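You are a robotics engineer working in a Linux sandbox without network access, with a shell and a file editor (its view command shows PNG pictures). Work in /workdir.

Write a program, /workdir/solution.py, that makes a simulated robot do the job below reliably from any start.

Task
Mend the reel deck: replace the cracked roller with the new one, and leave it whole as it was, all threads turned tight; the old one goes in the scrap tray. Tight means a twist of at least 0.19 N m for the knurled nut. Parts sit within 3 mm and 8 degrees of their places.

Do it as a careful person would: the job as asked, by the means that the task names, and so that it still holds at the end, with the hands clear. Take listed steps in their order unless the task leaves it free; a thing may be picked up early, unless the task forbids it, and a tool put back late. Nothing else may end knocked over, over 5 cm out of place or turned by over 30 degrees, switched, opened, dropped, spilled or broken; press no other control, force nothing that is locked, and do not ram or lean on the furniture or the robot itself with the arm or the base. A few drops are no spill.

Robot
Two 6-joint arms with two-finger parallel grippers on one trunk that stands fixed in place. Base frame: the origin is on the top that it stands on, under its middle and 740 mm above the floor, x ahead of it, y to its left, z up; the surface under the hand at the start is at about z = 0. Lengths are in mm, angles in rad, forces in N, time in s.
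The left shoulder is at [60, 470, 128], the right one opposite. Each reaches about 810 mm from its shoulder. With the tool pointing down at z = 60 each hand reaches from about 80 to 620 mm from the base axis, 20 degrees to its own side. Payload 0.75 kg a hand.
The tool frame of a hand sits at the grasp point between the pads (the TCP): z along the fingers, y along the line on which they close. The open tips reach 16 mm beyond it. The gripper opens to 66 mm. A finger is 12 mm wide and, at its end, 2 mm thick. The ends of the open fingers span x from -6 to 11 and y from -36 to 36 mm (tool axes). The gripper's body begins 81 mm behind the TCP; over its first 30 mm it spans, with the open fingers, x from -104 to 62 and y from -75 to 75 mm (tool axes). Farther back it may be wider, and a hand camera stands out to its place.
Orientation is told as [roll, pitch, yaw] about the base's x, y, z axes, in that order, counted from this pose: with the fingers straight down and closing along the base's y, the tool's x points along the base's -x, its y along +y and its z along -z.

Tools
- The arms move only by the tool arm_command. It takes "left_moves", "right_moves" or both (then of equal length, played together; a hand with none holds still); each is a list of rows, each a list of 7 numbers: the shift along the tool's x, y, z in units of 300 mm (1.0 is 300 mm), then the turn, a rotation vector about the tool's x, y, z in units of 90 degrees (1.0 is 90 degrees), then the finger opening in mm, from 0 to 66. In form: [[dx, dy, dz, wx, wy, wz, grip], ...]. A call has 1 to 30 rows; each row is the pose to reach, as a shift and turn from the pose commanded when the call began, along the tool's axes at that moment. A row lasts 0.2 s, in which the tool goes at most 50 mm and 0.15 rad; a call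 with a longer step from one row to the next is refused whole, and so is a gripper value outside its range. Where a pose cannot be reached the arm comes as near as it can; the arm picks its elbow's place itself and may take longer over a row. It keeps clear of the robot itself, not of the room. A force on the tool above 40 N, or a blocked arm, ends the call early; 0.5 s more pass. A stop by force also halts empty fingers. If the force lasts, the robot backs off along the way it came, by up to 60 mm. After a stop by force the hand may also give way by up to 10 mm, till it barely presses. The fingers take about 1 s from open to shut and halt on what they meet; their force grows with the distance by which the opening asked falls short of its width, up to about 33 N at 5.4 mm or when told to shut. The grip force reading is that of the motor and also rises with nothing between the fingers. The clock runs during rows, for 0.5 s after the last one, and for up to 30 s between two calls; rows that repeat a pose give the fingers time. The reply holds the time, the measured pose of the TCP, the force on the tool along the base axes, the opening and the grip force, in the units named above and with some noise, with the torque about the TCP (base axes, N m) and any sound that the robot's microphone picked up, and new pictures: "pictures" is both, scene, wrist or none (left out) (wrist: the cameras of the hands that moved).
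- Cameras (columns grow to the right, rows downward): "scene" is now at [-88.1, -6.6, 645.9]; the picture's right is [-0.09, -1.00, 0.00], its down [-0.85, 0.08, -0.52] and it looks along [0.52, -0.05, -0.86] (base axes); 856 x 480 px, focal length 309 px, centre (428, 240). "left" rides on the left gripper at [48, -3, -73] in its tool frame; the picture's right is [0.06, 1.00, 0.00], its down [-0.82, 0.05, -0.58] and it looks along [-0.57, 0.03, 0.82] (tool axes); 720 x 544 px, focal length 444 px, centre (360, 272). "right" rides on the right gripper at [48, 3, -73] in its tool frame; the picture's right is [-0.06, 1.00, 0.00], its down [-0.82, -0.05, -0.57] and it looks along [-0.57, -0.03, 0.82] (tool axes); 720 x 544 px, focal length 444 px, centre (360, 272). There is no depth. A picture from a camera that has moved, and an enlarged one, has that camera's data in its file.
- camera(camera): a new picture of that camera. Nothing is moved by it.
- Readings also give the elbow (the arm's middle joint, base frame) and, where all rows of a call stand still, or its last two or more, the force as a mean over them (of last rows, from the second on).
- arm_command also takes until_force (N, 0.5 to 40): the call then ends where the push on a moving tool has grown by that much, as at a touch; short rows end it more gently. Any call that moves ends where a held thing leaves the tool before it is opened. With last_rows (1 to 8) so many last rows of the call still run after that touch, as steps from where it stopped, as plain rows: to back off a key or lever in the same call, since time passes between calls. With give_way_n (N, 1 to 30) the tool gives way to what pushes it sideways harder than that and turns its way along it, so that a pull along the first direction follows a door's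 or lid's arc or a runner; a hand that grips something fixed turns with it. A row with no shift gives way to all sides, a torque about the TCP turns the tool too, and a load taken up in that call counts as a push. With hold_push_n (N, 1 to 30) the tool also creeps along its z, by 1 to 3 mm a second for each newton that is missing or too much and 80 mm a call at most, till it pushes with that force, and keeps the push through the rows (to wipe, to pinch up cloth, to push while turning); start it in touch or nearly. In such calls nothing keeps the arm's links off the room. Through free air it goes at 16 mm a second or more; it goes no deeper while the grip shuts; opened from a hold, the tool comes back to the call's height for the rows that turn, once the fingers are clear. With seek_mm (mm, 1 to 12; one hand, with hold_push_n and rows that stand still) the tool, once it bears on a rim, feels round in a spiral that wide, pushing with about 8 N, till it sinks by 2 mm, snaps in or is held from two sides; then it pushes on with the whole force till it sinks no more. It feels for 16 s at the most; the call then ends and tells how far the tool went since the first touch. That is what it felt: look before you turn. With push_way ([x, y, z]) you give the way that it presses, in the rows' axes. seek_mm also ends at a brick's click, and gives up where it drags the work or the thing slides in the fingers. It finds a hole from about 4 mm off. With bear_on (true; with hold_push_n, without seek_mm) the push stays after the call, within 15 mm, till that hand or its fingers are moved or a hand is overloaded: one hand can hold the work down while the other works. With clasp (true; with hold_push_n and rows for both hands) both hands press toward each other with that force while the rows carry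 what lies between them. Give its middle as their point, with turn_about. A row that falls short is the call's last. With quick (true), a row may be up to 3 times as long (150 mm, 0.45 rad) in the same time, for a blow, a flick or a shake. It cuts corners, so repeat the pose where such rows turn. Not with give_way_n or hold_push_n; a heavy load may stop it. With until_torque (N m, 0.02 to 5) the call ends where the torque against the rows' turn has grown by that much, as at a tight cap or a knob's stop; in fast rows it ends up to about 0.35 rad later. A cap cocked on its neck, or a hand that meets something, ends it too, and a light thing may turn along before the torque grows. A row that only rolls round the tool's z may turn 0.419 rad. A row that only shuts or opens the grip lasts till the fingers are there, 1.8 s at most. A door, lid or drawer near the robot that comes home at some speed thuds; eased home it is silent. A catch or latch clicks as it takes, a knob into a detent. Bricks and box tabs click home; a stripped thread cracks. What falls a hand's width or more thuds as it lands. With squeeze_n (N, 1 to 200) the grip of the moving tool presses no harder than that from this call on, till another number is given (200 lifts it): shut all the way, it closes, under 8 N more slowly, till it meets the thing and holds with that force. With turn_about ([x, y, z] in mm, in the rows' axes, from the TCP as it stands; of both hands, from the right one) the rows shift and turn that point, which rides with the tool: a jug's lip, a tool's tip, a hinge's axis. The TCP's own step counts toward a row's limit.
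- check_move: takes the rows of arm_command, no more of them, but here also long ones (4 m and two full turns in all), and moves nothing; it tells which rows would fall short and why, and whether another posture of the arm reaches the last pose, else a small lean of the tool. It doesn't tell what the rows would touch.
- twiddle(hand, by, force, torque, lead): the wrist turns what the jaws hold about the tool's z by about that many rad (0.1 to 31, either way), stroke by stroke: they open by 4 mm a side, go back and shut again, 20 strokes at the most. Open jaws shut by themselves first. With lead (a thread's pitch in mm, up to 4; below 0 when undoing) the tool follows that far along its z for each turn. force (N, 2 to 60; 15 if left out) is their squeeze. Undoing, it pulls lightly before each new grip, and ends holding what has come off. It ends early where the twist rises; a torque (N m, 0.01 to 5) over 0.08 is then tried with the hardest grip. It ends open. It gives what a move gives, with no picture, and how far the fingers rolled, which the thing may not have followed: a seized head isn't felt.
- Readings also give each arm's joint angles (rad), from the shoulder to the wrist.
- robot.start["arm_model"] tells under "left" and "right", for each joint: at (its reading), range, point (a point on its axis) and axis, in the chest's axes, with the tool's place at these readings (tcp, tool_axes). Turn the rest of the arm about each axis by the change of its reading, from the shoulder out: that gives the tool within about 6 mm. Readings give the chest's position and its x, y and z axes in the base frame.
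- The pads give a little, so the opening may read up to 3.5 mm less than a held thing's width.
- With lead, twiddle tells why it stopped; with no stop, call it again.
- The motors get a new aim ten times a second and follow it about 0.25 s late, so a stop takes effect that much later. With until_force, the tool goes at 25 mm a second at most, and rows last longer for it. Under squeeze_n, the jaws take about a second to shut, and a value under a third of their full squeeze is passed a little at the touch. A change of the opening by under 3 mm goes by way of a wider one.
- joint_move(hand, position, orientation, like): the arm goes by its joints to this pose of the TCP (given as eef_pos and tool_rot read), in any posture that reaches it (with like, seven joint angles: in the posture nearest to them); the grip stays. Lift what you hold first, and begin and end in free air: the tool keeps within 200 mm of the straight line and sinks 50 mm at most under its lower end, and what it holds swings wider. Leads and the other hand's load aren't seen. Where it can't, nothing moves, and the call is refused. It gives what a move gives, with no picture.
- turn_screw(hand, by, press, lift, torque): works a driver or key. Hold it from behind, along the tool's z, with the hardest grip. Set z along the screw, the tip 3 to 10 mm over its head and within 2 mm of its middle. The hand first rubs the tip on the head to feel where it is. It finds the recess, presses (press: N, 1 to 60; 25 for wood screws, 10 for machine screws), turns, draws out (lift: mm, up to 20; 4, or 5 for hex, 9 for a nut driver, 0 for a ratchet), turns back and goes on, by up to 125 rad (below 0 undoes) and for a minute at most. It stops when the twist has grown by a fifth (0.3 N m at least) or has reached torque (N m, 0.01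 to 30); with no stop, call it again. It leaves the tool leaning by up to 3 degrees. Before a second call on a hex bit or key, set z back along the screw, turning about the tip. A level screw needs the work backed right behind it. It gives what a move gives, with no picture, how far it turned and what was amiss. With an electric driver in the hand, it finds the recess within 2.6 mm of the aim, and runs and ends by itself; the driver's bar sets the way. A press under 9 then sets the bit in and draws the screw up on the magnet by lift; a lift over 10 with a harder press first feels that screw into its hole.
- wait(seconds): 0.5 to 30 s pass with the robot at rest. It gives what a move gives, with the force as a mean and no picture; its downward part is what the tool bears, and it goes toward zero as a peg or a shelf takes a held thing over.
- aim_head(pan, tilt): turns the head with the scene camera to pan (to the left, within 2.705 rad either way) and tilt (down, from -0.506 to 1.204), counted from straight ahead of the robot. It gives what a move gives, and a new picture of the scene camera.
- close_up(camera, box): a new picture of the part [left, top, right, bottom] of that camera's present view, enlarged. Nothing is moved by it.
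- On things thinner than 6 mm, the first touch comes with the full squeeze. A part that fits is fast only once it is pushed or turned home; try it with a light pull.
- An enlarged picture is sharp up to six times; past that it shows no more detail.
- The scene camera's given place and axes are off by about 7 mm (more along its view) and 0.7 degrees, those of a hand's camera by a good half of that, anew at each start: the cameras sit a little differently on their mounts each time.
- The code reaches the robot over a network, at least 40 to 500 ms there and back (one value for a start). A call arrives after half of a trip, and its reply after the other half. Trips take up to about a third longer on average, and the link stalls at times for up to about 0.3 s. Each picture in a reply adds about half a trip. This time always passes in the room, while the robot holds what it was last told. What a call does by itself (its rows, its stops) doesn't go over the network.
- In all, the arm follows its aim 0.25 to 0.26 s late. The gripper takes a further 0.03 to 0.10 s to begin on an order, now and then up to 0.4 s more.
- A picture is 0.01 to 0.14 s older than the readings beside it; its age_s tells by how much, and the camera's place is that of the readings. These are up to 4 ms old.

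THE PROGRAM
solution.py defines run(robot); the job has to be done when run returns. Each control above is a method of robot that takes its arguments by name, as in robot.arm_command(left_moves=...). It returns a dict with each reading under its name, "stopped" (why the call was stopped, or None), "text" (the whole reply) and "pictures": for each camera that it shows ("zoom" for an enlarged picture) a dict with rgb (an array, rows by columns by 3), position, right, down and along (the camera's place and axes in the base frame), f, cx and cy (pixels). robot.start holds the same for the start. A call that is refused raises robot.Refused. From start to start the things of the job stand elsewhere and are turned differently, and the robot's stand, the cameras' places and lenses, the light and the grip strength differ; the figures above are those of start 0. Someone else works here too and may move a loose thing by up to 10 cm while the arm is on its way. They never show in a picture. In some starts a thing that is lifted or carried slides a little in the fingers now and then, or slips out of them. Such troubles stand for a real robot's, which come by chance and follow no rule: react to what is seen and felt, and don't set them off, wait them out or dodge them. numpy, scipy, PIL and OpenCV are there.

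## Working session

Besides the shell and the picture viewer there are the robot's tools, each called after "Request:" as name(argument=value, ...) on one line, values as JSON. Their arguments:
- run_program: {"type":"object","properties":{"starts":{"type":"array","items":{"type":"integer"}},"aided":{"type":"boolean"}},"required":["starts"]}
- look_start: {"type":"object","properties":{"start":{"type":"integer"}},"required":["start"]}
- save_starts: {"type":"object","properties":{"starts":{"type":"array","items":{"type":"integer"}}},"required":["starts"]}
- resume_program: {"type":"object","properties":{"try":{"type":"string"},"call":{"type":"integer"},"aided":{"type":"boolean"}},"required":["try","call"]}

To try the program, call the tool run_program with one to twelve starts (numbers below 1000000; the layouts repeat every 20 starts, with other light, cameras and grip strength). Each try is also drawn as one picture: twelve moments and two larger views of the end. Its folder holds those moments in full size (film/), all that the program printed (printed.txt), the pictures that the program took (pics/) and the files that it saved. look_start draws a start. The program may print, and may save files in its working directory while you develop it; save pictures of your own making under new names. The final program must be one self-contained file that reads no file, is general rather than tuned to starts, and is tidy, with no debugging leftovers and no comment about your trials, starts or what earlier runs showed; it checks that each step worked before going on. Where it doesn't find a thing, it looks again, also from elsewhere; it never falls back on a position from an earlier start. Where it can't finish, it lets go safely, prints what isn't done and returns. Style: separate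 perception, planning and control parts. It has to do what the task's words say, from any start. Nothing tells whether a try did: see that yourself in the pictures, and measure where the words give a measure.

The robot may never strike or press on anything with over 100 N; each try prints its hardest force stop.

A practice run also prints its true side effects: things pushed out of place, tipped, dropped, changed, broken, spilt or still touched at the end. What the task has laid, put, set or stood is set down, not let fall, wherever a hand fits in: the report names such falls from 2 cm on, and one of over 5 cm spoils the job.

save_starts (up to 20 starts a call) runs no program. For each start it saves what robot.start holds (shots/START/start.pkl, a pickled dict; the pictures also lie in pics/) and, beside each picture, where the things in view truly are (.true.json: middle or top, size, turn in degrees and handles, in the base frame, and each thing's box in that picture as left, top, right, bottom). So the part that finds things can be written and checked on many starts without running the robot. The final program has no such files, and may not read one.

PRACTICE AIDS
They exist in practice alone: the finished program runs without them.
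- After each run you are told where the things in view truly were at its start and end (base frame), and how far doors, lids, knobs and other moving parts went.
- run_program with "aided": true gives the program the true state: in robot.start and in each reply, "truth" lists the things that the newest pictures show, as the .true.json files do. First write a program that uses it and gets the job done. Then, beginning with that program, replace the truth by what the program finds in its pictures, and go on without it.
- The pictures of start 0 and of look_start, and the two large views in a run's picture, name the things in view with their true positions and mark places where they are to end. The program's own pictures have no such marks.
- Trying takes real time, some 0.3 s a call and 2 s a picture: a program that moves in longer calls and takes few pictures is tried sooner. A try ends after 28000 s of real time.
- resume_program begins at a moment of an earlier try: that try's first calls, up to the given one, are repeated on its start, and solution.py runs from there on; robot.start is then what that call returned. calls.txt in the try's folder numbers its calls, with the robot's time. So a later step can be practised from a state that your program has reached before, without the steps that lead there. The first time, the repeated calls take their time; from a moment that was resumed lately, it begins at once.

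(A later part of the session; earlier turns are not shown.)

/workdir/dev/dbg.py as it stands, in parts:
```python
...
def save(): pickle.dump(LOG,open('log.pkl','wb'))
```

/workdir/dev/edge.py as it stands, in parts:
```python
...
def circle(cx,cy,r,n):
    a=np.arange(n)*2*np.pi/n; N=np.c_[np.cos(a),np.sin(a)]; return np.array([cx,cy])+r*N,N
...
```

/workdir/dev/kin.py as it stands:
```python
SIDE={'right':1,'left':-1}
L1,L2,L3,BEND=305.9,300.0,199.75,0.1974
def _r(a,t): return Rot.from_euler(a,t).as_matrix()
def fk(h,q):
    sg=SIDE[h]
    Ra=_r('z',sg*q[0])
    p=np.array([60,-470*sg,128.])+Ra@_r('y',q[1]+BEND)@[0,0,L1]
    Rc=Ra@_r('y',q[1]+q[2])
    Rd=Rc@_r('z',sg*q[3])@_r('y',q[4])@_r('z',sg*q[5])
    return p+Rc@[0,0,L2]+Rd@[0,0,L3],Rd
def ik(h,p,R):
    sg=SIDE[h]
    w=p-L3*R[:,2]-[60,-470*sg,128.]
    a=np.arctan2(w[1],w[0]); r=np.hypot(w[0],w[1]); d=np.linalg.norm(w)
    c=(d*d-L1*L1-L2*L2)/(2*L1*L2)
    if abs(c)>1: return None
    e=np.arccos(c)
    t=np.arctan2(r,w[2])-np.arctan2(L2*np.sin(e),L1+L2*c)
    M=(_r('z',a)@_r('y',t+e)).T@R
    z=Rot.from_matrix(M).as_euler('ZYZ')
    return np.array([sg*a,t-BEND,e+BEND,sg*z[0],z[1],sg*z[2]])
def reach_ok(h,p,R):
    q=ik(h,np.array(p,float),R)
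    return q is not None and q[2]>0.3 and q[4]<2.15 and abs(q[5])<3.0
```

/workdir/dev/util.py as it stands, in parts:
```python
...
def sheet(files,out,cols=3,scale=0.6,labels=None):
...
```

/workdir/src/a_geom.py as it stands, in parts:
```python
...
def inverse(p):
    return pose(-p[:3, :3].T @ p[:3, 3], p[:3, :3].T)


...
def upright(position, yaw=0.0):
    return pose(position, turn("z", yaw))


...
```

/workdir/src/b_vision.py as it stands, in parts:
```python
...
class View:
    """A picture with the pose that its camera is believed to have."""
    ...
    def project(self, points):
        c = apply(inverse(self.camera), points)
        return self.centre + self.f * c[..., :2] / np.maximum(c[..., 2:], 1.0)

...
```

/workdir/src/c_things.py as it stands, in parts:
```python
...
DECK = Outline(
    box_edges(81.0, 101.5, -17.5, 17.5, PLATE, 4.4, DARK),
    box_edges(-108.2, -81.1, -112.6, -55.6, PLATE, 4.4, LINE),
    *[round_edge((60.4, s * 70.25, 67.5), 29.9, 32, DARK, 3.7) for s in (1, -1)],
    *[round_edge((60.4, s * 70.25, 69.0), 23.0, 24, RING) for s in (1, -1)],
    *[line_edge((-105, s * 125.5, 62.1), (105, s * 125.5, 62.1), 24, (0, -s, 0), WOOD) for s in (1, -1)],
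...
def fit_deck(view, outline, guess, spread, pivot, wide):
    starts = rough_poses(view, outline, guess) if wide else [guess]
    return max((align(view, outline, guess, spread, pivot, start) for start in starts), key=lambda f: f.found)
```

```bash
cd /workdir && ls runs/009_start0 runs/009_start0/pics | head -120; cat runs/009_start0/printed.txt | cut -c1-220
```

```text
runs/009_start0:
calls.txt
film
film.png
log.pkl
pics
printed.txt
solution.py

runs/009_start0/pics:
000_left.json
000_left.png
000_right.json
000_right.png
000_scene.json
000_scene.png
006_left.json
006_left.png
013_left.json
013_left.png
015_left.json
015_left.png
077_left.json
077_left.png
079_left.json
079_left.png
083_left.json
083_left.png
088_left.json
088_left.png
091_left.json
091_left.png
094_left.json
094_left.png
097_left.json
097_left.png
101_right.json
101_right.png
105_right.json
105_right.png
107_right.json
107_right.png
174_right.json
174_right.png
176_right.json
176_right.png
184_right.json
184_right.png
198_right.json
198_right.png
201_right.json
201_right.png
208_right.json
208_right.png
216_right.json
216_right.png
219_right.json
219_right.png
224_right.json
224_right.png
229_right.json
229_right.png
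233_right.json
233_right.png
237_right.json
237_right.png
240_right.json
240_right.png
242_right.json
242_right.png
244_right.json
244_right.png
246_right.json
246_right.png
249_right.json
249_right.png
251_right.json
251_right.png
253_right.json
253_right.png
256_scene.json
256_scene.png
257_zoom.json
257_zoom.png
   locate 220 231 [-1.34 -6.49  1.1 ] [-1.07 -2.05  3.42]
   locate 129 136 [ 0.11  0.37 -0.19] [ 0.25  0.05 -0.12]
   locate 117 126 [-0.22  0.25 -0.35] [-0.05 -0.02 -0.12]
58  t 100.1 true [327.15  43.93 124.66] rot [ 0.05 -0.  ] yaw -34 F [-4.8, 8.0, 0.1] M [0.05, 0.06, 0.03] w 38.1 0.0
   locate 114 126 [ 0.09 -0.05  0.22] [-0.02 -0.03  0.04]
   locate 83 94 [ 0.    0.01 -0.04] [ 0.04  0.02 -0.03]
[([328.0, 45.0, 111.0], 122.0, 0, [99.0, 122.0]), ([328.0, -105.0, 104.0], -90.0, 0, [93.0, 116.0])]
63 lifted t 104.6 true [329.44  44.49 137.54] rot [-0.06  0.08] yaw -34 F [-0.1, 0.0, -6.6] M [-0.27, -0.17, 0.0] w 25.1 22.1
   locate 89 103 [ 0.19 -0.17  0.24] [ 0.05 -0.    0.14]
[([327.0, 45.0, 136.0], 123.0, 0, [124.0, 147.0]), ([328.0, -105.0, 104.0], -90.0, 0, [93.0, 116.0])]
69 over t 111.5 true [171.14 170.22  37.98] rot [ 0.04 -0.27] yaw -34 F [-1.0, -1.6, 5.7] M [0.37, 0.04, -0.03] w 25.1 22.2
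[([169.0, 171.0, 23.0], 121.0, 0, [11.0, 35.0]), ([328.0, -105.0, 104.0], -90.0, 0, [93.0, 116.0])]
70 down t 113.4 true [170.24 169.92  26.38] rot [0.23 0.22] yaw -34 F [-1.9, 1.2, 15.5] M [0.4, 0.03, 0.0] w 25.1 22.5
[([168.0, 170.0, 12.0], 122.0, 0, [0.0, 23.0]), ([328.0, -105.0, 104.0], -90.0, 0, [93.0, 116.0])]
72 open t 114.3 true [170.14 169.32  23.78] rot [-0.04  0.13] yaw -34 F [-0.3, -1.7, 4.6] M [0.21, 0.01, -0.06] w 40.0 0.1
[([168.0, 170.0, 12.0], 122.0, 0, [0.0, 23.0]), ([328.0, -105.0, 104.0], -90.0, 0, [93.0, 116.0])]
   locate 221 225 [ 2.62 -3.9   0.67] [-1.55  0.52  2.86]
   locate 138 138 [ 0.09 -0.05 -0.32] [-0.12 -0.08  0.08]
   locate 123 130 [ 0.01 -0.05 -0.  ] [0.13 0.04 0.01]
    >> 136 arm_command right hand out of reach, approached as far as the arm can: row 2 (row 2: joint 6 at its end (1 is at the shoulder); short by 1.0 mm and 0.262 rad)
136  t 220.2 true [ 328.12 -105.99  125.05] rot [ 0.12 -0.19] yaw -128 F [8.8, 10.2, -0.4] M [-0.02, 0.1, -0.09] w 37.8 0.1
    >> 138 arm_command right hand out of reach, approached as far as the arm can: row 1 (row 1: joint 6 at its end (1 is at the shoulder); short by 1.0 mm and 0.087 rad)
    >> 139 arm_command right hand out of reach, approached as far as the arm can: row 1 (row 1: joint 6 at its end (1 is at the shoulder); short by 1.0 mm and 0.087 rad)
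    >> 140 arm_command right hand out of reach, approached as far as the arm can: row 1 (row 1: joint 6 at its end (1 is at the shoulder); short by 1.0 mm and 0.087 rad)
    >> 141 arm_command right hand out of reach, approached as far as the arm can: row 1 (row 1: joint 6 at its end (1 is at the shoulder); short by 1.0 mm and 0.087 rad)
    >> 142 arm_command right hand out of reach, approached as far as the arm can: row 1 (row 1: joint 6 at its end (1 is at the shoulder); short by 1.0 mm and 0.087 rad)
   locate 40 60 [ 0.52 -0.13  0.18] [-0.15 -0.38 -0.07]
   locate 30 49 [-0.16  0.07 -0.05] [ 0.08 -0.06 -0.01]
[([168.0, 170.0, 12.0], 122.0, 0, [0.0, 23.0]), ([328.0, -105.0, 111.0], 121.0, 2, [99.0, 123.0])]
146 lifted t 228.3 true [ 324.38 -102.75  142.98] rot [-0.25 -2.17] yaw -127 F [0.7, -0.3, -8.0] M [0.24, -0.19, -0.08] w 25.1 22.5
    >> 148 arm_command right hand out of reach, approached as far as the arm can: row 1 (row 1: joint 6 at its end (1 is at the shoulder); short by 1.0 mm and 0.087 rad)
    >> 149 arm_command right hand out of reach, approached as far as the arm can: row 1 (row 1: joint 6 at its end (1 is at the shoulder); short by 1.0 mm and 0.087 rad)
    >> 150 arm_command right hand out of reach, approached as far as the arm can: row 1 (row 1: joint 6 at its end (1 is at the shoulder); short by 1.0 mm and 0.087 rad)
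    >> 151 arm_command right hand out of reach, approached as far as the arm can: row 1 (row 1: joint 6 at its end (1 is at the shoulder); short by 3.0 mm and 0.087 rad)
    >> 152 arm_command right hand out of reach, approached as far as the arm can: row 1 (row 1: joint 6 at its end (1 is at the shoulder); short by 3.0 mm and 0.087 rad)
   locate 36 63 [-0.05  0.2   0.35] [-0.06  0.04  0.06]
[([168.0, 170.0, 12.0], 122.0, 0, [0.0, 23.0]), ([321.0, -99.0, 130.0], 123.0, 3, [117.0, 142.0])]
    >> 155 arm_command right hand out of reach, approached as far as the arm can: row 1 (row 1: joint 6 at its end (1 is at the shoulder); short by 6.0 mm and 0.087 rad)
    >> 156 arm_command right hand out of reach, approached as far as the arm can: row 1 (row 1: joint 6 at its end (1 is at the shoulder); short by 7.0 mm and 0.087 rad)
    >> 157 arm_command right hand out of reach, approached as far as the arm can: row 1 (row 1: joint 6 at its end (1 is at the shoulder); short by 7.0 mm and 0.087 rad)
    >> 158 arm_command right hand out of reach, approached as far as the arm can: row 1 (row 1: joint 6 at its end (1 is at the shoulder); short by 7.0 mm and 0.087 rad)
    >> 159 arm_command right hand out of reach, approached as far as the arm can: row 1 (row 1: joint 6 at its end (1 is at the shoulder); short by 7.0 mm and 0.087 rad)
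    >> 161 arm_command right hand out of reach, approached as far as the arm can: row 1 (row 1: joint 6 at its end (1 is at the shoulder); short by 7.0 mm and 0.087 rad)
    >> 162 arm_command right hand out of reach, approached as far as the arm can: row 1 (row 1: joint 6 at its end (1 is at the shoulder); short by 9.0 mm and 0.087 rad)
    >> 163 arm_command right hand out of reach, approached as far as the arm can: row 1 (row 1: joint 6 at its end (1 is at the shoulder); short by 9.0 mm and 0.087 rad)
    >> 164 arm_command right hand out of reach, approached as far as the arm can: row 1 (row 1: joint 6 at its end (1 is at the shoulder); short by 8.0 mm and 0.087 rad)
    >> 165 arm_command right hand out of reach, approached as far as the arm can: row 1 (row 1: joint 6 at its end (1 is at the shoulder); short by 8.0 mm and 0.087 rad)
166 over t 242.6 true [301.82 -98.24 144.42] rot [-1.07 -4.88] yaw -122 F [8.5, 13.2, 2.1] M [-0.21, 0.22, -0.15] w 25.1 22.4
[([168.0, 170.0, 12.0], 122.0, 0, [0.0, 23.0]), ([303.0, -99.0, 128.0], 126.0, 5, [115.0, 141.0])]
    >> 167 arm_command right hand out of reach, approached as far as the arm can: row 1 (row 1: joint 6 at its end (1 is at the shoulder); short by 8.0 mm and 0.087 rad)
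167 down t 243.5 true [300.42 -98.84 143.72] rot [-1.12 -5.23] yaw -122 F [8.2, 14.2, 1.3] M [-0.19, 0.23, -0.18] w 25.1 22.3
[([168.0, 170.0, 12.0], 122.0, 0, [0.0, 23.0]), ([302.0, -99.0, 127.0], 127.0, 5, [114.0, 140.0])]
169 open t 244.5 true [300.32 -98.94 143.82] rot [-1.09 -5.38] yaw -122 F [4.8, 7.4, -1.4] M [0.1, -0.07, -0.12] w 40.0 0.0
    >> 171 arm_command right hand out of reach, approached as far as the arm can: row 1 (row 1: joint 6 at its end (1 is at the shoulder); short by 6.0 mm and 0.07 rad)
    >> 172 arm_command right hand out of reach, approached as far as the arm can: row 1 (row 1: joint 6 at its end (1 is at the shoulder); short by 7.0 mm and 0.087 rad)
    >> 173 arm_command right hand out of reach, approached as far as the arm can: row 1 (row 1: joint 6 at its end (1 is at the shoulder); short by 7.0 mm and 0.087 rad)
    >> 174 arm_command right hand out of reach, approached as far as the arm can: row 1 (row 1: joint 6 at its end (1 is at the shoulder); short by 7.0 mm and 0.087 rad)
    >> 175 arm_command right hand out of reach, approached as far as the arm can: row 1 (row 1: joint 6 at its end (1 is at the shoulder); short by 8.0 mm and 0.087 rad)
[([168.0, 170.0, 12.0], 122.0, 0, [0.0, 23.0]), ([284.0, -100.0, 75.0], 91.0, 90, [57.0, 93.0])]
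    >> 178 arm_command right hand out of reach, approached as far as the arm can: row 1 (row 1: joint 6 at its end (1 is at the shoulder); short by 5.0 mm and 0.07 rad)
    >> 179 arm_command right hand out of reach, approached as far as the arm can: row 1 (row 1: joint 6 at its end (1 is at the shoulder); short by 6.0 mm and 0.087 rad)
    >> 180 arm_command right hand out of reach, approached as far as the arm can: row 1 (row 1: joint 6 at its end (1 is at the shoulder); short by 6.0 mm and 0.087 rad)
    >> 181 arm_command right hand out of reach, approached as far as the arm can: row 1 (row 1: joint 6 at its end (1 is at the shoulder); short by 6.0 mm and 0.087 rad)
    >> 182 arm_command right hand out of reach, approached as far as the arm can: row 1 (row 1: joint 6 at its end (1 is at the shoulder); short by 6.0 mm and 0.087 rad)
   locate 80 86 [-1.02 -0.18 -0.54] [-0.08 -0.03 -0.19]
   locate 55 68 [ 0.24 -0.07 -0.19] [-0.04  0.01  0.06]
   locate 25 37 [ 0.72  0.17 -0.61] [-0.36  0.48 -0.13]
195 cover t 269.4 true [328.26 -29.51 113.28] rot [-0.14  0.52] yaw 90 F [9.7, 15.5, 1.0] M [-0.26, 0.06, 0.04] w 23.1 33.3
196 lifted t 272.2 true [327.96 -29.51 134.28] rot [-0.14  0.4 ] yaw 90 F [-0.1, -1.6, -7.6] M [0.32, -0.13, 0.01] w 23.1 32.7
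[([328.0, -30.0, 114.0], -90.0, 0, [101.0, 128.0])]
   locate 30 46 [0.1  0.41 1.17] [ 0.12 -0.05  0.13]
[([328.0, -30.0, 136.0], -90.0, 0, [122.0, 150.0])]
202 over t 278.5 true [159.26 -40.1   43.85] rot [ 0.48 -0.08] yaw 90 F [0.8, 3.0, 4.0] M [-0.28, -0.01, 0.01] w 23.1 32.8
[([161.0, -42.0, 23.0], -90.0, 0, [9.0, 37.0])]
203 down t 280.4 true [159.16 -40.7   34.35] rot [0.14 0.1 ] yaw 90 F [-1.7, -2.8, 10.4] M [-0.69, 0.22, 0.01] w 23.1 33.5
[([161.0, -42.0, 14.0], -90.0, 0, [0.0, 27.0])]
205 open t 281.4 true [160.06 -40.2   30.75] rot [0.08 0.1 ] yaw 90 F [-0.5, -1.3, 5.8] M [-0.34, 0.03, 0.0] w 40.0 0.0
[([161.0, -43.0, 14.0], -90.0, 0, [0.0, 27.0])]
   locate 170 176 [-0.11 -0.33  0.17] [ 0.48 -0.02 -0.01]
   locate 92 114 [ 0.09 -0.01  0.07] [-0.26  0.17  0.11]
   locate 56 72 [ 0.13 -0.12 -0.11] [-0.02 -0.03 -0.01]
   locate 116 116 [-0.61 -0.05 -0.56] [ 0.16 -0.16  0.01]
      T head cover [161.0, -43.0, 14.0] -90.0 0 [0.0, 27.0] [184.0, 56.0, 27.0]
      T cracked roller [328.0, -55.0, 75.0] -90.0 0 [66.0, 84.0] [30.0, 30.0, 18.0]
```

```bash
cd /workdir && python3 -c "
exec(open('dev/util.py').read())
d='runs/009_start0/pics/'
sheet([d+f+'.png' for f in ('242_right','244_right','246_right','249_right','251_right','253_right')],'view/a.png',cols=3,scale=0.85)
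sheet([d+f+'.png' for f in ('256_scene','257_zoom')],'view/b.png',cols=1,scale=1.3)
"
```

```text
(no output)
```

View /workdir/view/a.png

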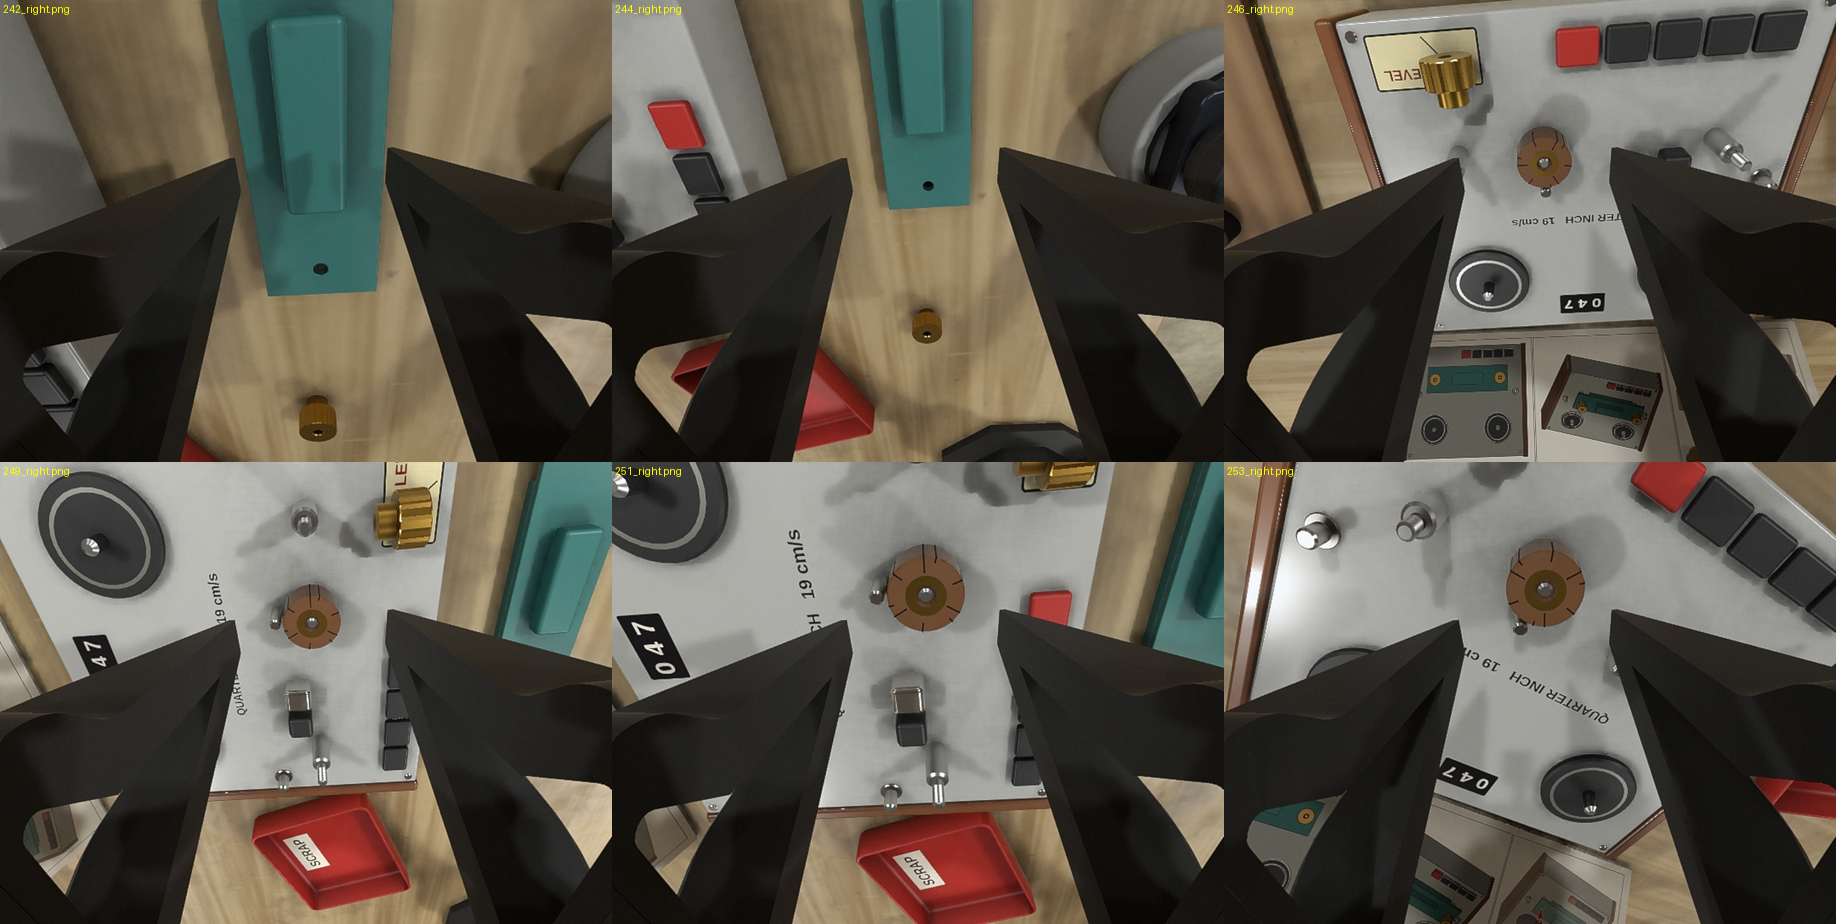

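View /workdir/view/b.png

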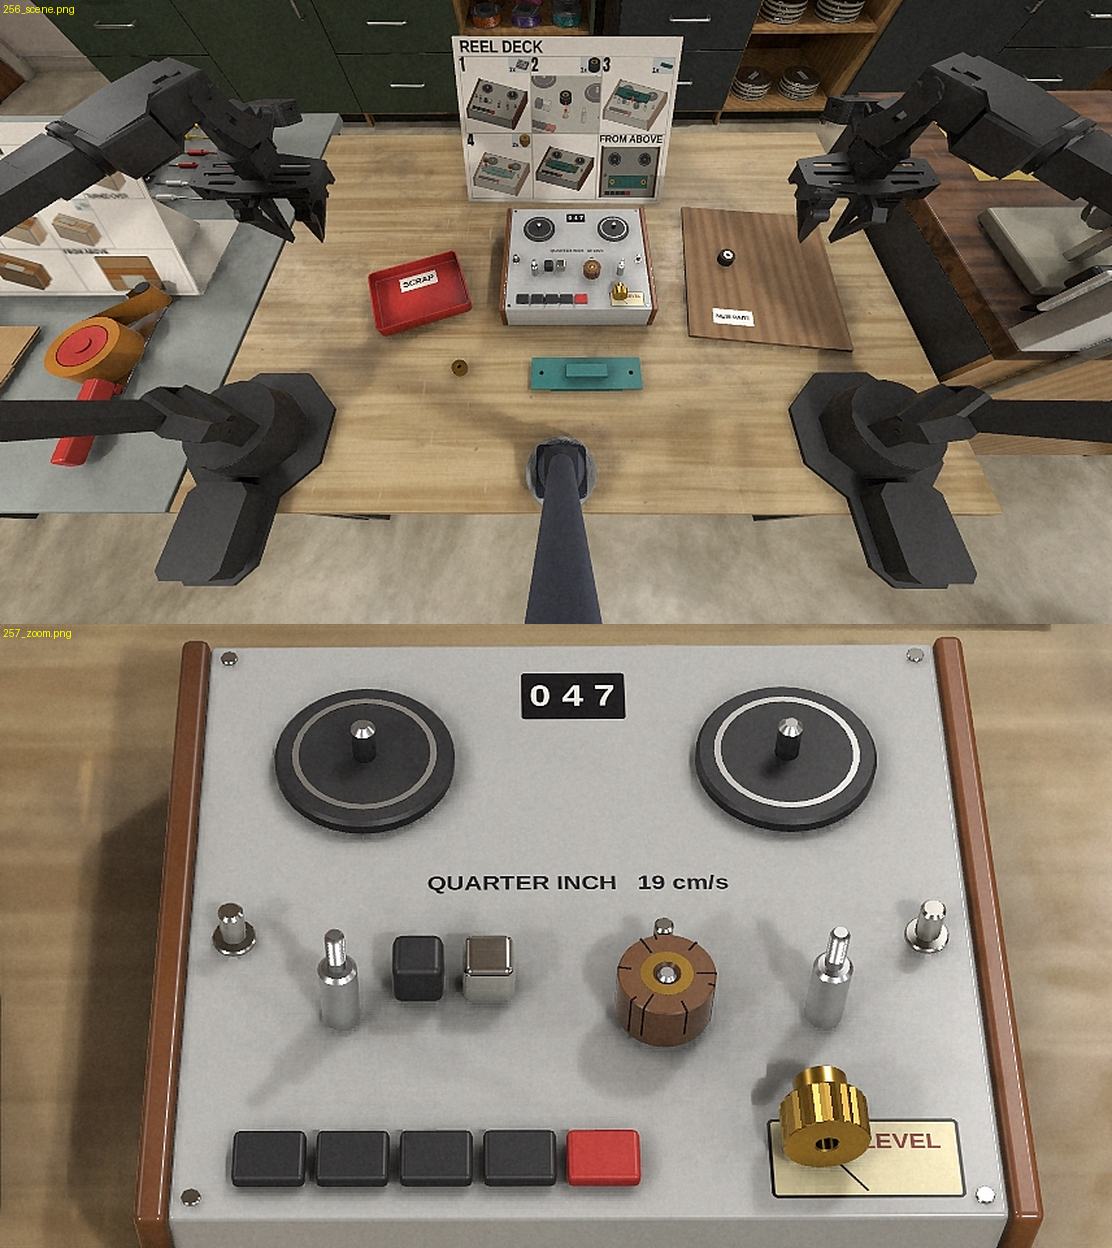

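```bash
cd /workdir && python3 -c "
exec(open('dev/util.py').read())
d='runs/009_start0/pics/'
sheet([d+f+'.png' for f in ('079_left','083_left','088_left','091_left','094_left','097_left')],'view/a.png',cols=3,scale=0.85)
sheet([d+f+'.png' for f in ('216_right','219_right','224_right','229_right','233_right','237_right')],'view/b.png',cols=3,scale=0.85)
"
```

```text
(no output)
```

View /workdir/view/a.png

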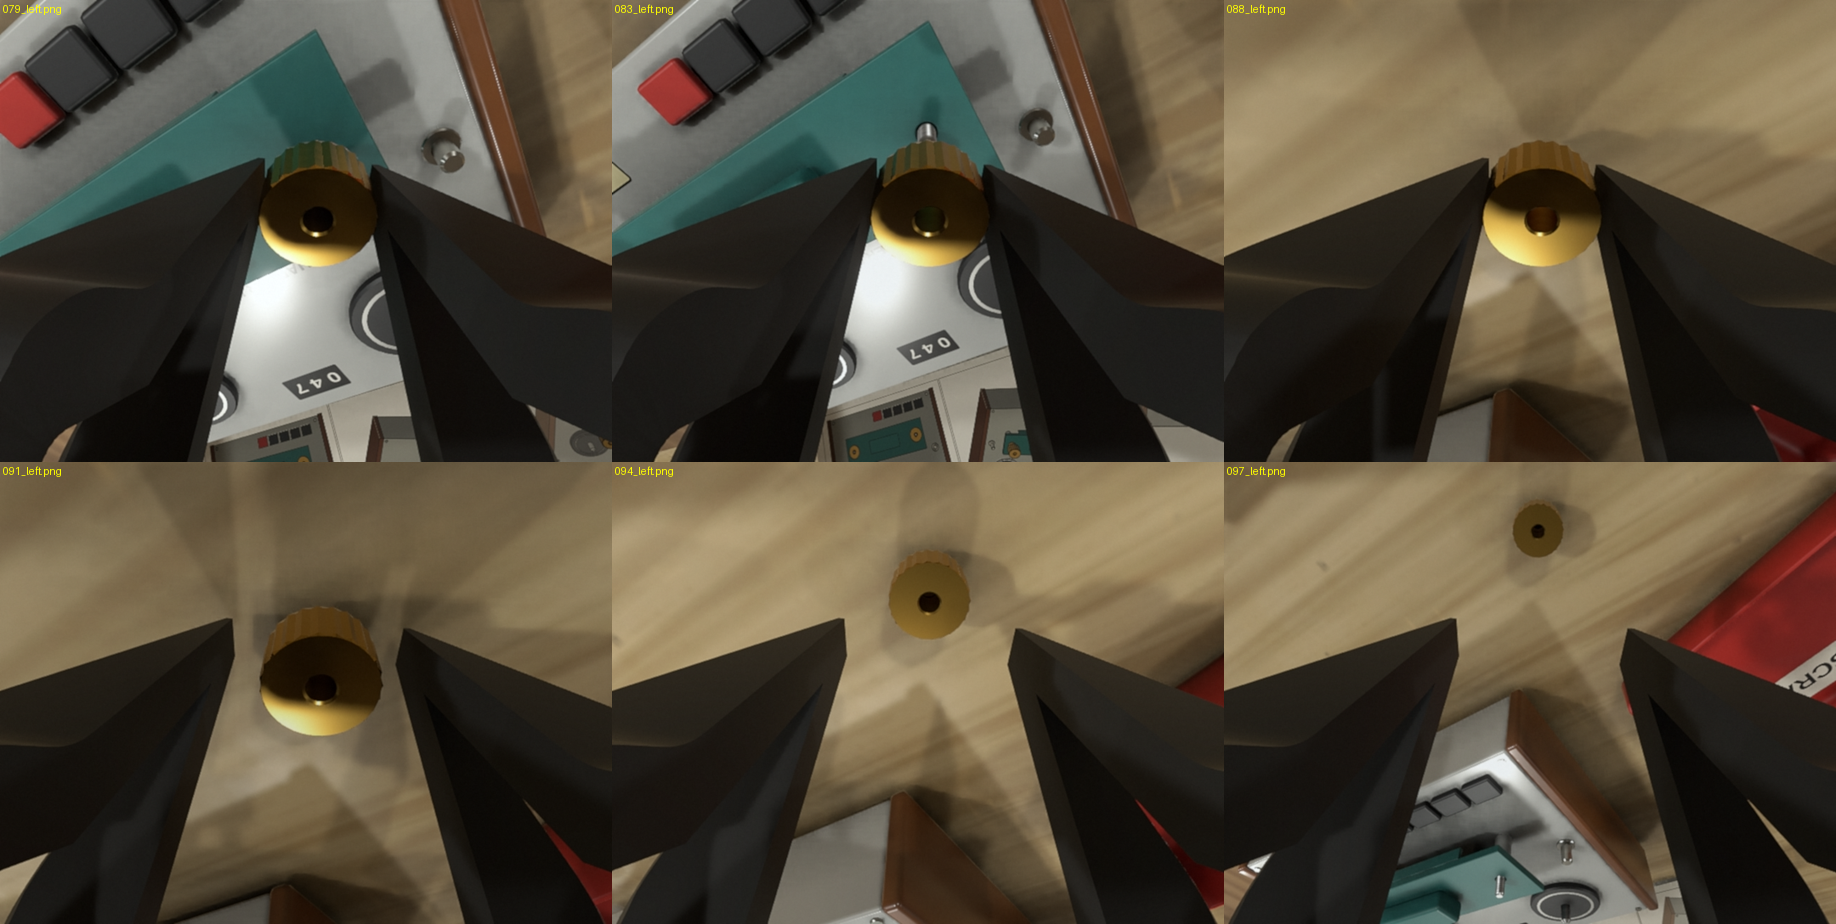

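View /workdir/view/b.png

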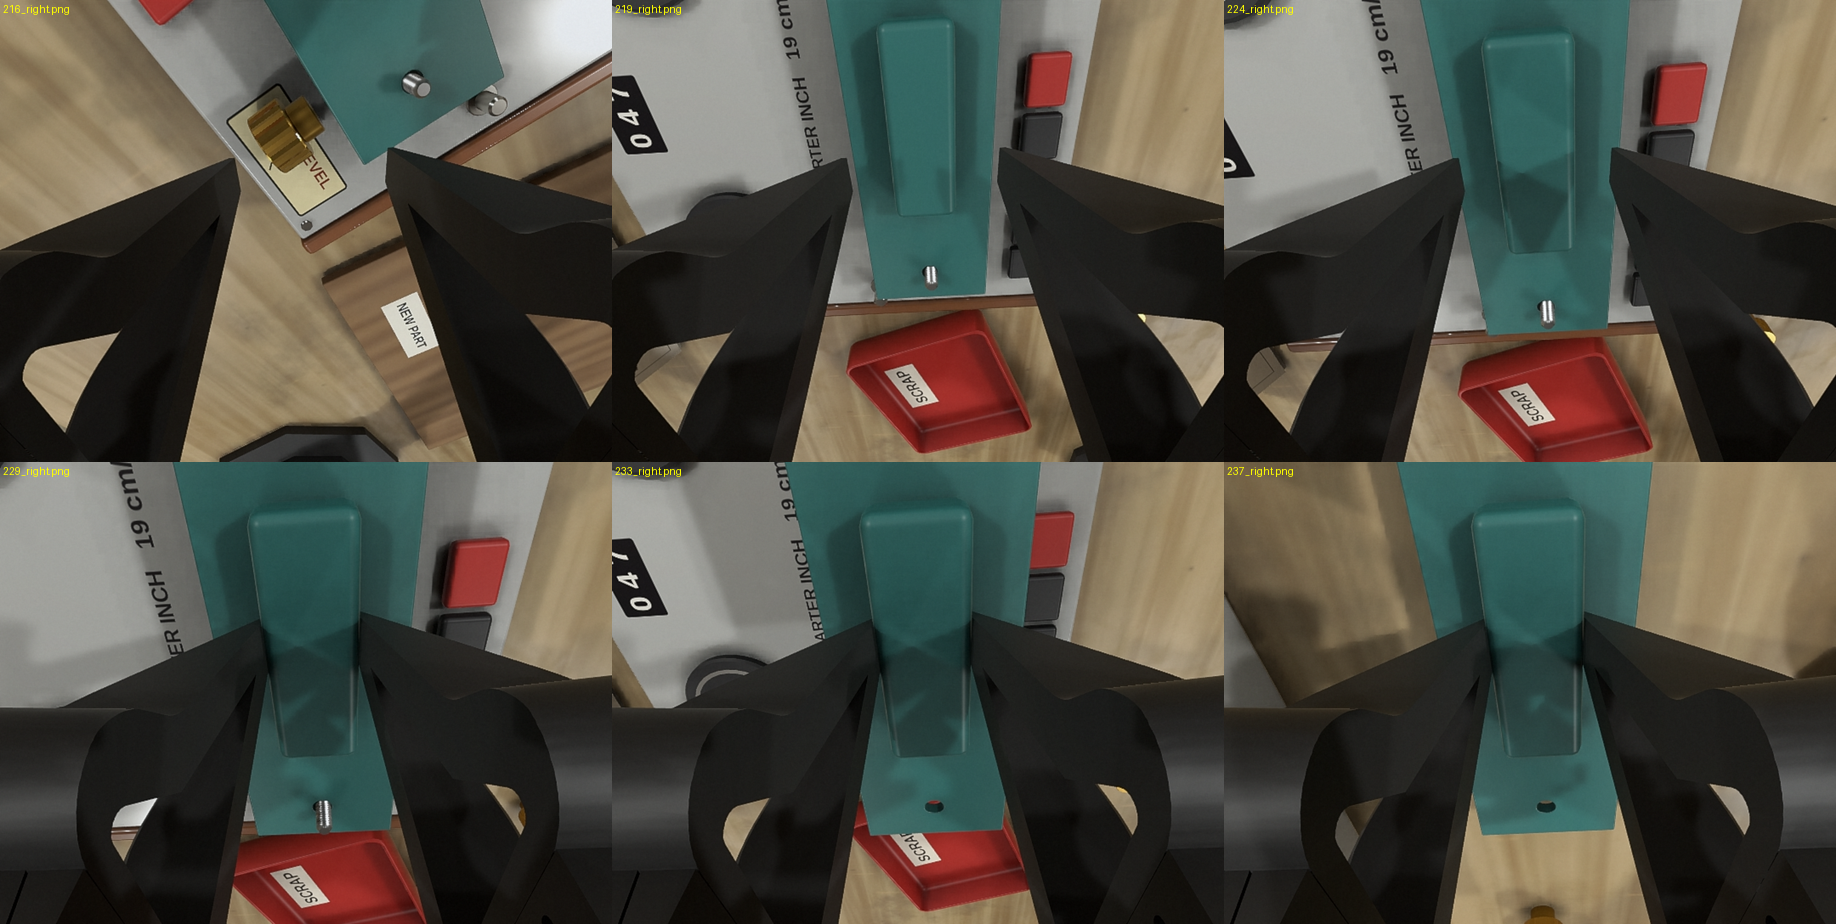

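```bash
cd /workdir
cat > dev/lib.py <<'E'
import sys,glob,json,os,pickle
from PIL import Image, ImageDraw
for f in sorted(glob.glob('/workdir/src/[a-e]_*.py')): exec(compile(open(f).read(),f,'exec'))
np.set_printoptions(linewidth=200,suppress=True,precision=2)
def rdir(run): return glob.glob(f'/workdir/runs/{run:03d}_*')[0]
def load(run): return pickle.load(open(rdir(run)+'/log.pkl','rb'))
def pic(f):
    j=json.load(open(f[:-4]+'.json')); p={k:(np.array(v) if isinstance(v,list) else v) for k,v in j.items()}
    p['rgb']=np.array(Image.open(f).convert('RGB')); return p
def sheet(files,out='/workdir/view/a.png',cols=3,scale=0.6,labels=None):
    ims=[Image.open(f).convert('RGB') if isinstance(f,str) else Image.fromarray(f) for f in files]
    w=int(max(i.width for i in ims)*scale); h=int(max(i.height for i in ims)*scale)
    W=Image.new('RGB',(w*cols,h*((len(ims)+cols-1)//cols))); d=ImageDraw.Draw(W)
    for k,im in enumerate(ims):
        W.paste(im.resize((int(im.width*scale),int(im.height*scale)),Image.LANCZOS),((k%cols)*w,(k//cols)*h))
        lab=labels[k] if labels else (os.path.basename(files[k]) if isinstance(files[k],str) else '')
        d.text(((k%cols)*w+3,(k//cols)*h+3),str(lab),fill=(255,255,0))
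    W.save(out)
def crop(view,centre,half,zoom,pts=(),gamma=0.7):
    u,v=np.round(view.project(np.array(centre,float))).astype(int)
    im=cv2.copyMakeBorder(view.rgb,half,half,half,half,cv2.BORDER_CONSTANT)
    u=int(np.clip(u,0,view.rgb.shape[1])); v=int(np.clip(v,0,view.rgb.shape[0]))
    im=cv2.resize(im[v:v+2*half,u:u+2*half],None,fx=zoom,fy=zoom,interpolation=cv2.INTER_CUBIC)
    im=(255*(im/255.)**gamma).astype(np.uint8)
    cols=[(0,255,0),(255,0,255),(0,255,255),(255,255,0),(255,0,0),(80,80,255)]
    for k,P in enumerate(pts):
        for q in view.project(np.array(P,float).reshape(-1,3)):
            q=(q-(u-half,v-half)+0.5)*zoom-0.5
            cv2.circle(im,(int(round(q[0])),int(round(q[1]))),1,cols[k%6],-1)
    return im
def circ(c,r,n=24):
    a=np.arange(n)*2*np.pi/n; return np.array(c)+r*np.c_[np.cos(a),np.sin(a),0*a]
E
cat > dev/g1.py <<'E'
exec(open('/workdir/dev/lib.py').read())
d='runs/009_start0/pics/'
deck=upright((370,-30,0))
ims=[]
for n in ('246_right','249_right','251_right','253_right','257_zoom'):
    v=View(pic(d+n+'.png'))
    f=fit_deck(v,DECK,deck,(0.08,0.08,0.08,15,15,15),v.camera[:3,3],True); print(n,f.found,f.shown)
    v.camera=inverse(f.place)@v.camera
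    ims.append(crop(v,(-40,-25,80),75,4,[circ((-42,-25,84),15),circ((-42,-25,66),15),circ((-42,-25,84),8),circ((-42,-25,86),3),circ((-23,-25,86),3)]))
ims.append(crop(v,(-42,-75,90),75,4,[circ((-42,-75,104),3),circ((-42,-75,90),6),circ((-42,-75,62.6),6)]))
sheet(ims,cols=3,scale=1)
E
python3 dev/g1.py
```

```text
246_right 185 270
249_right 121 232
251_right 81 185
253_right 141 205
257_zoom 256 272
```

View /workdir/view/a.png

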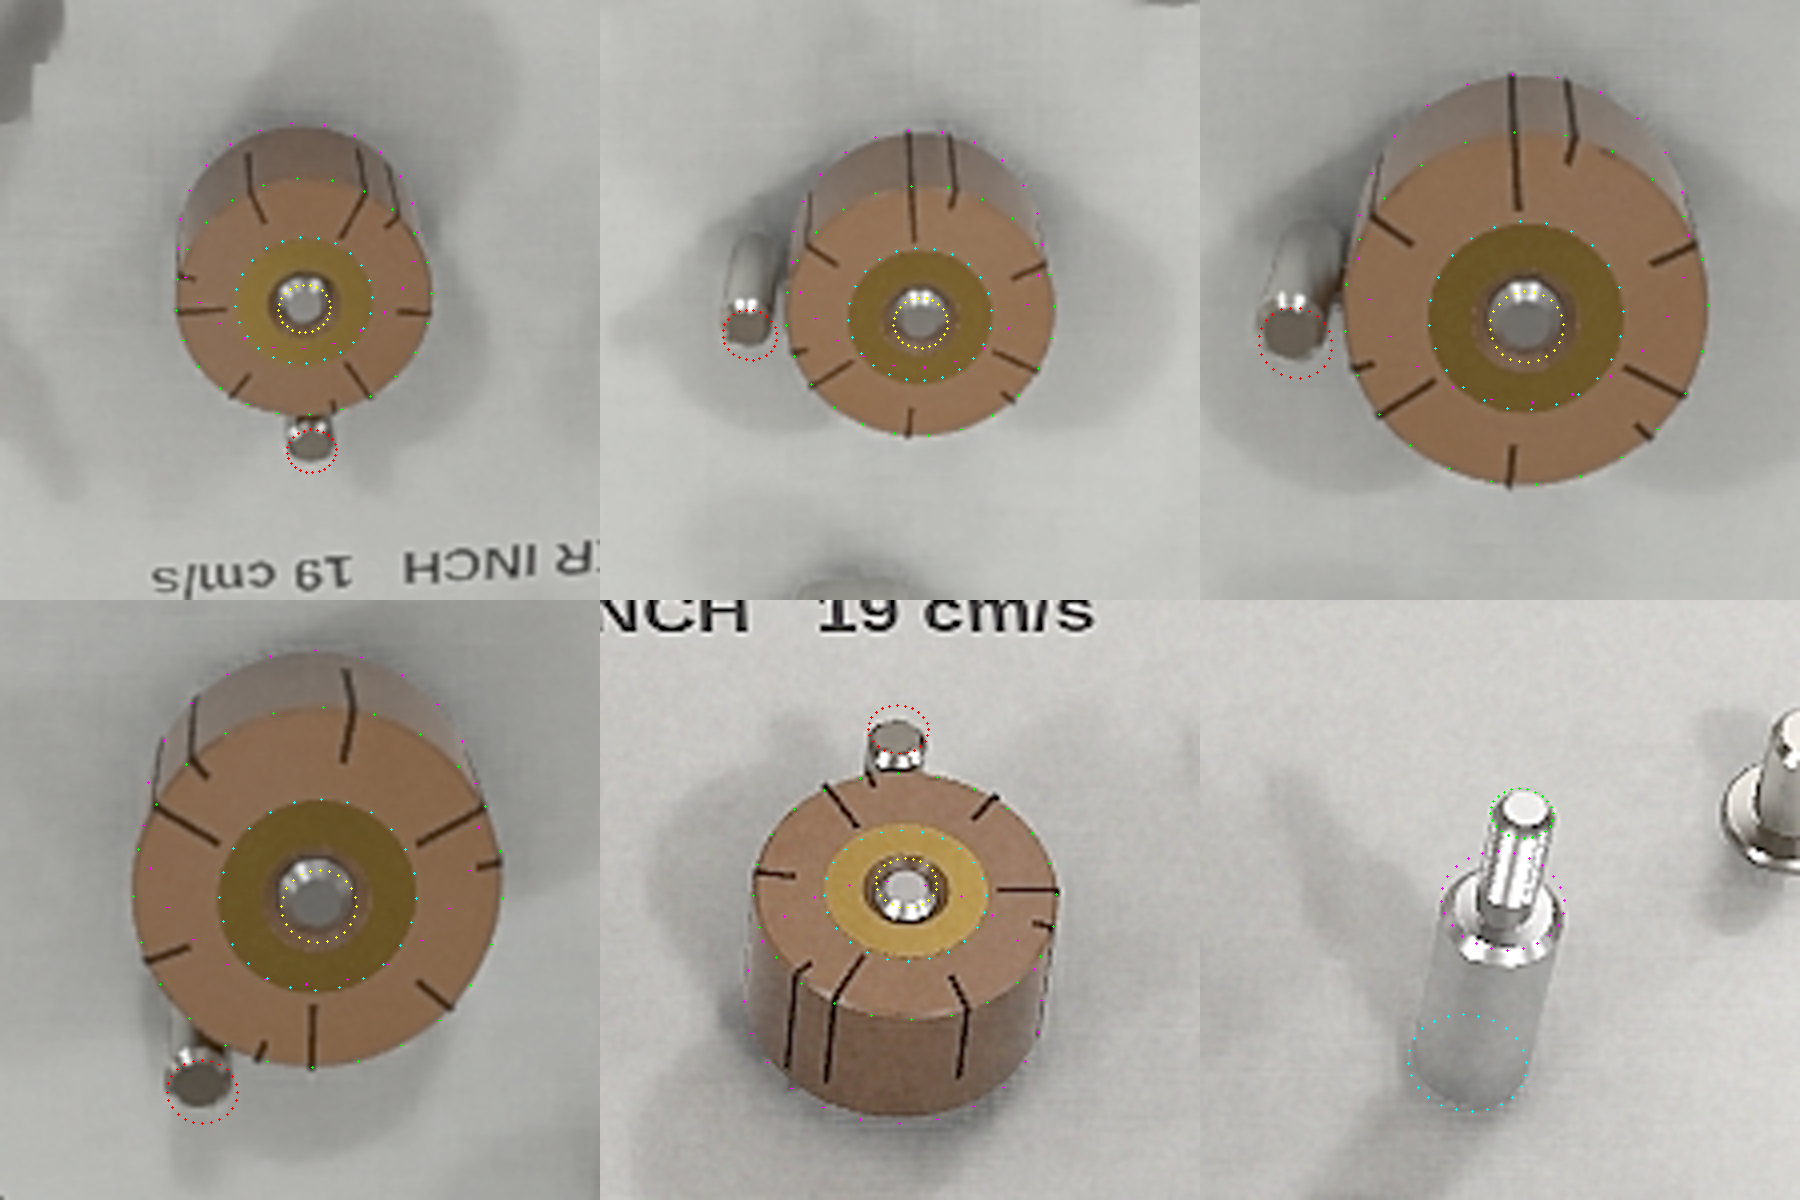

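```bash
cd /workdir && cat > dev/g2.py <<'E'
exec(open('/workdir/dev/lib.py').read())
d='runs/009_start0/pics/'
deck=upright((370,-30,0))
ims=[]
for n in ('246_right','249_right','257_zoom'):
    v=View(pic(d+n+'.png'))
    f=fit_deck(v,DECK,deck,(0.08,0.08,0.08,15,15,15),v.camera[:3,3],True); print(n,f.found,f.shown)
    v.camera=inverse(f.place)@v.camera
    ims.append(crop(v,(284-370,-70,75),60,5,[]))
for n,c in (('079_left',(375,240)),('091_left',(375,245)),('094_left',(372,160))):
    im=pic(d+n+'.png')['rgb'][c[1]-100:c[1]+100,c[0]-100:c[0]+100]
    ims.append((255*(cv2.resize(im,None,fx=3,fy=3,interpolation=cv2.INTER_CUBIC)/255.)**0.6).astype(np.uint8))
sheet(ims,cols=3,scale=1)
sheet([f'shots/{k}/pics/000_scene.png' for k in range(20)],'view/b.png',cols=4,scale=0.55,labels=list(range(20)))
E
python3 dev/g2.py; ls shots/0 shots/0/pics
```

```text
246_right 185 270
249_right 121 232
257_zoom 256 272
shots/0:
pics
start.pkl

shots/0/pics:
000_left.json
000_left.png
000_left.true.json
000_right.json
000_right.png
000_right.true.json
000_scene.json
000_scene.png
000_scene.true.json
```

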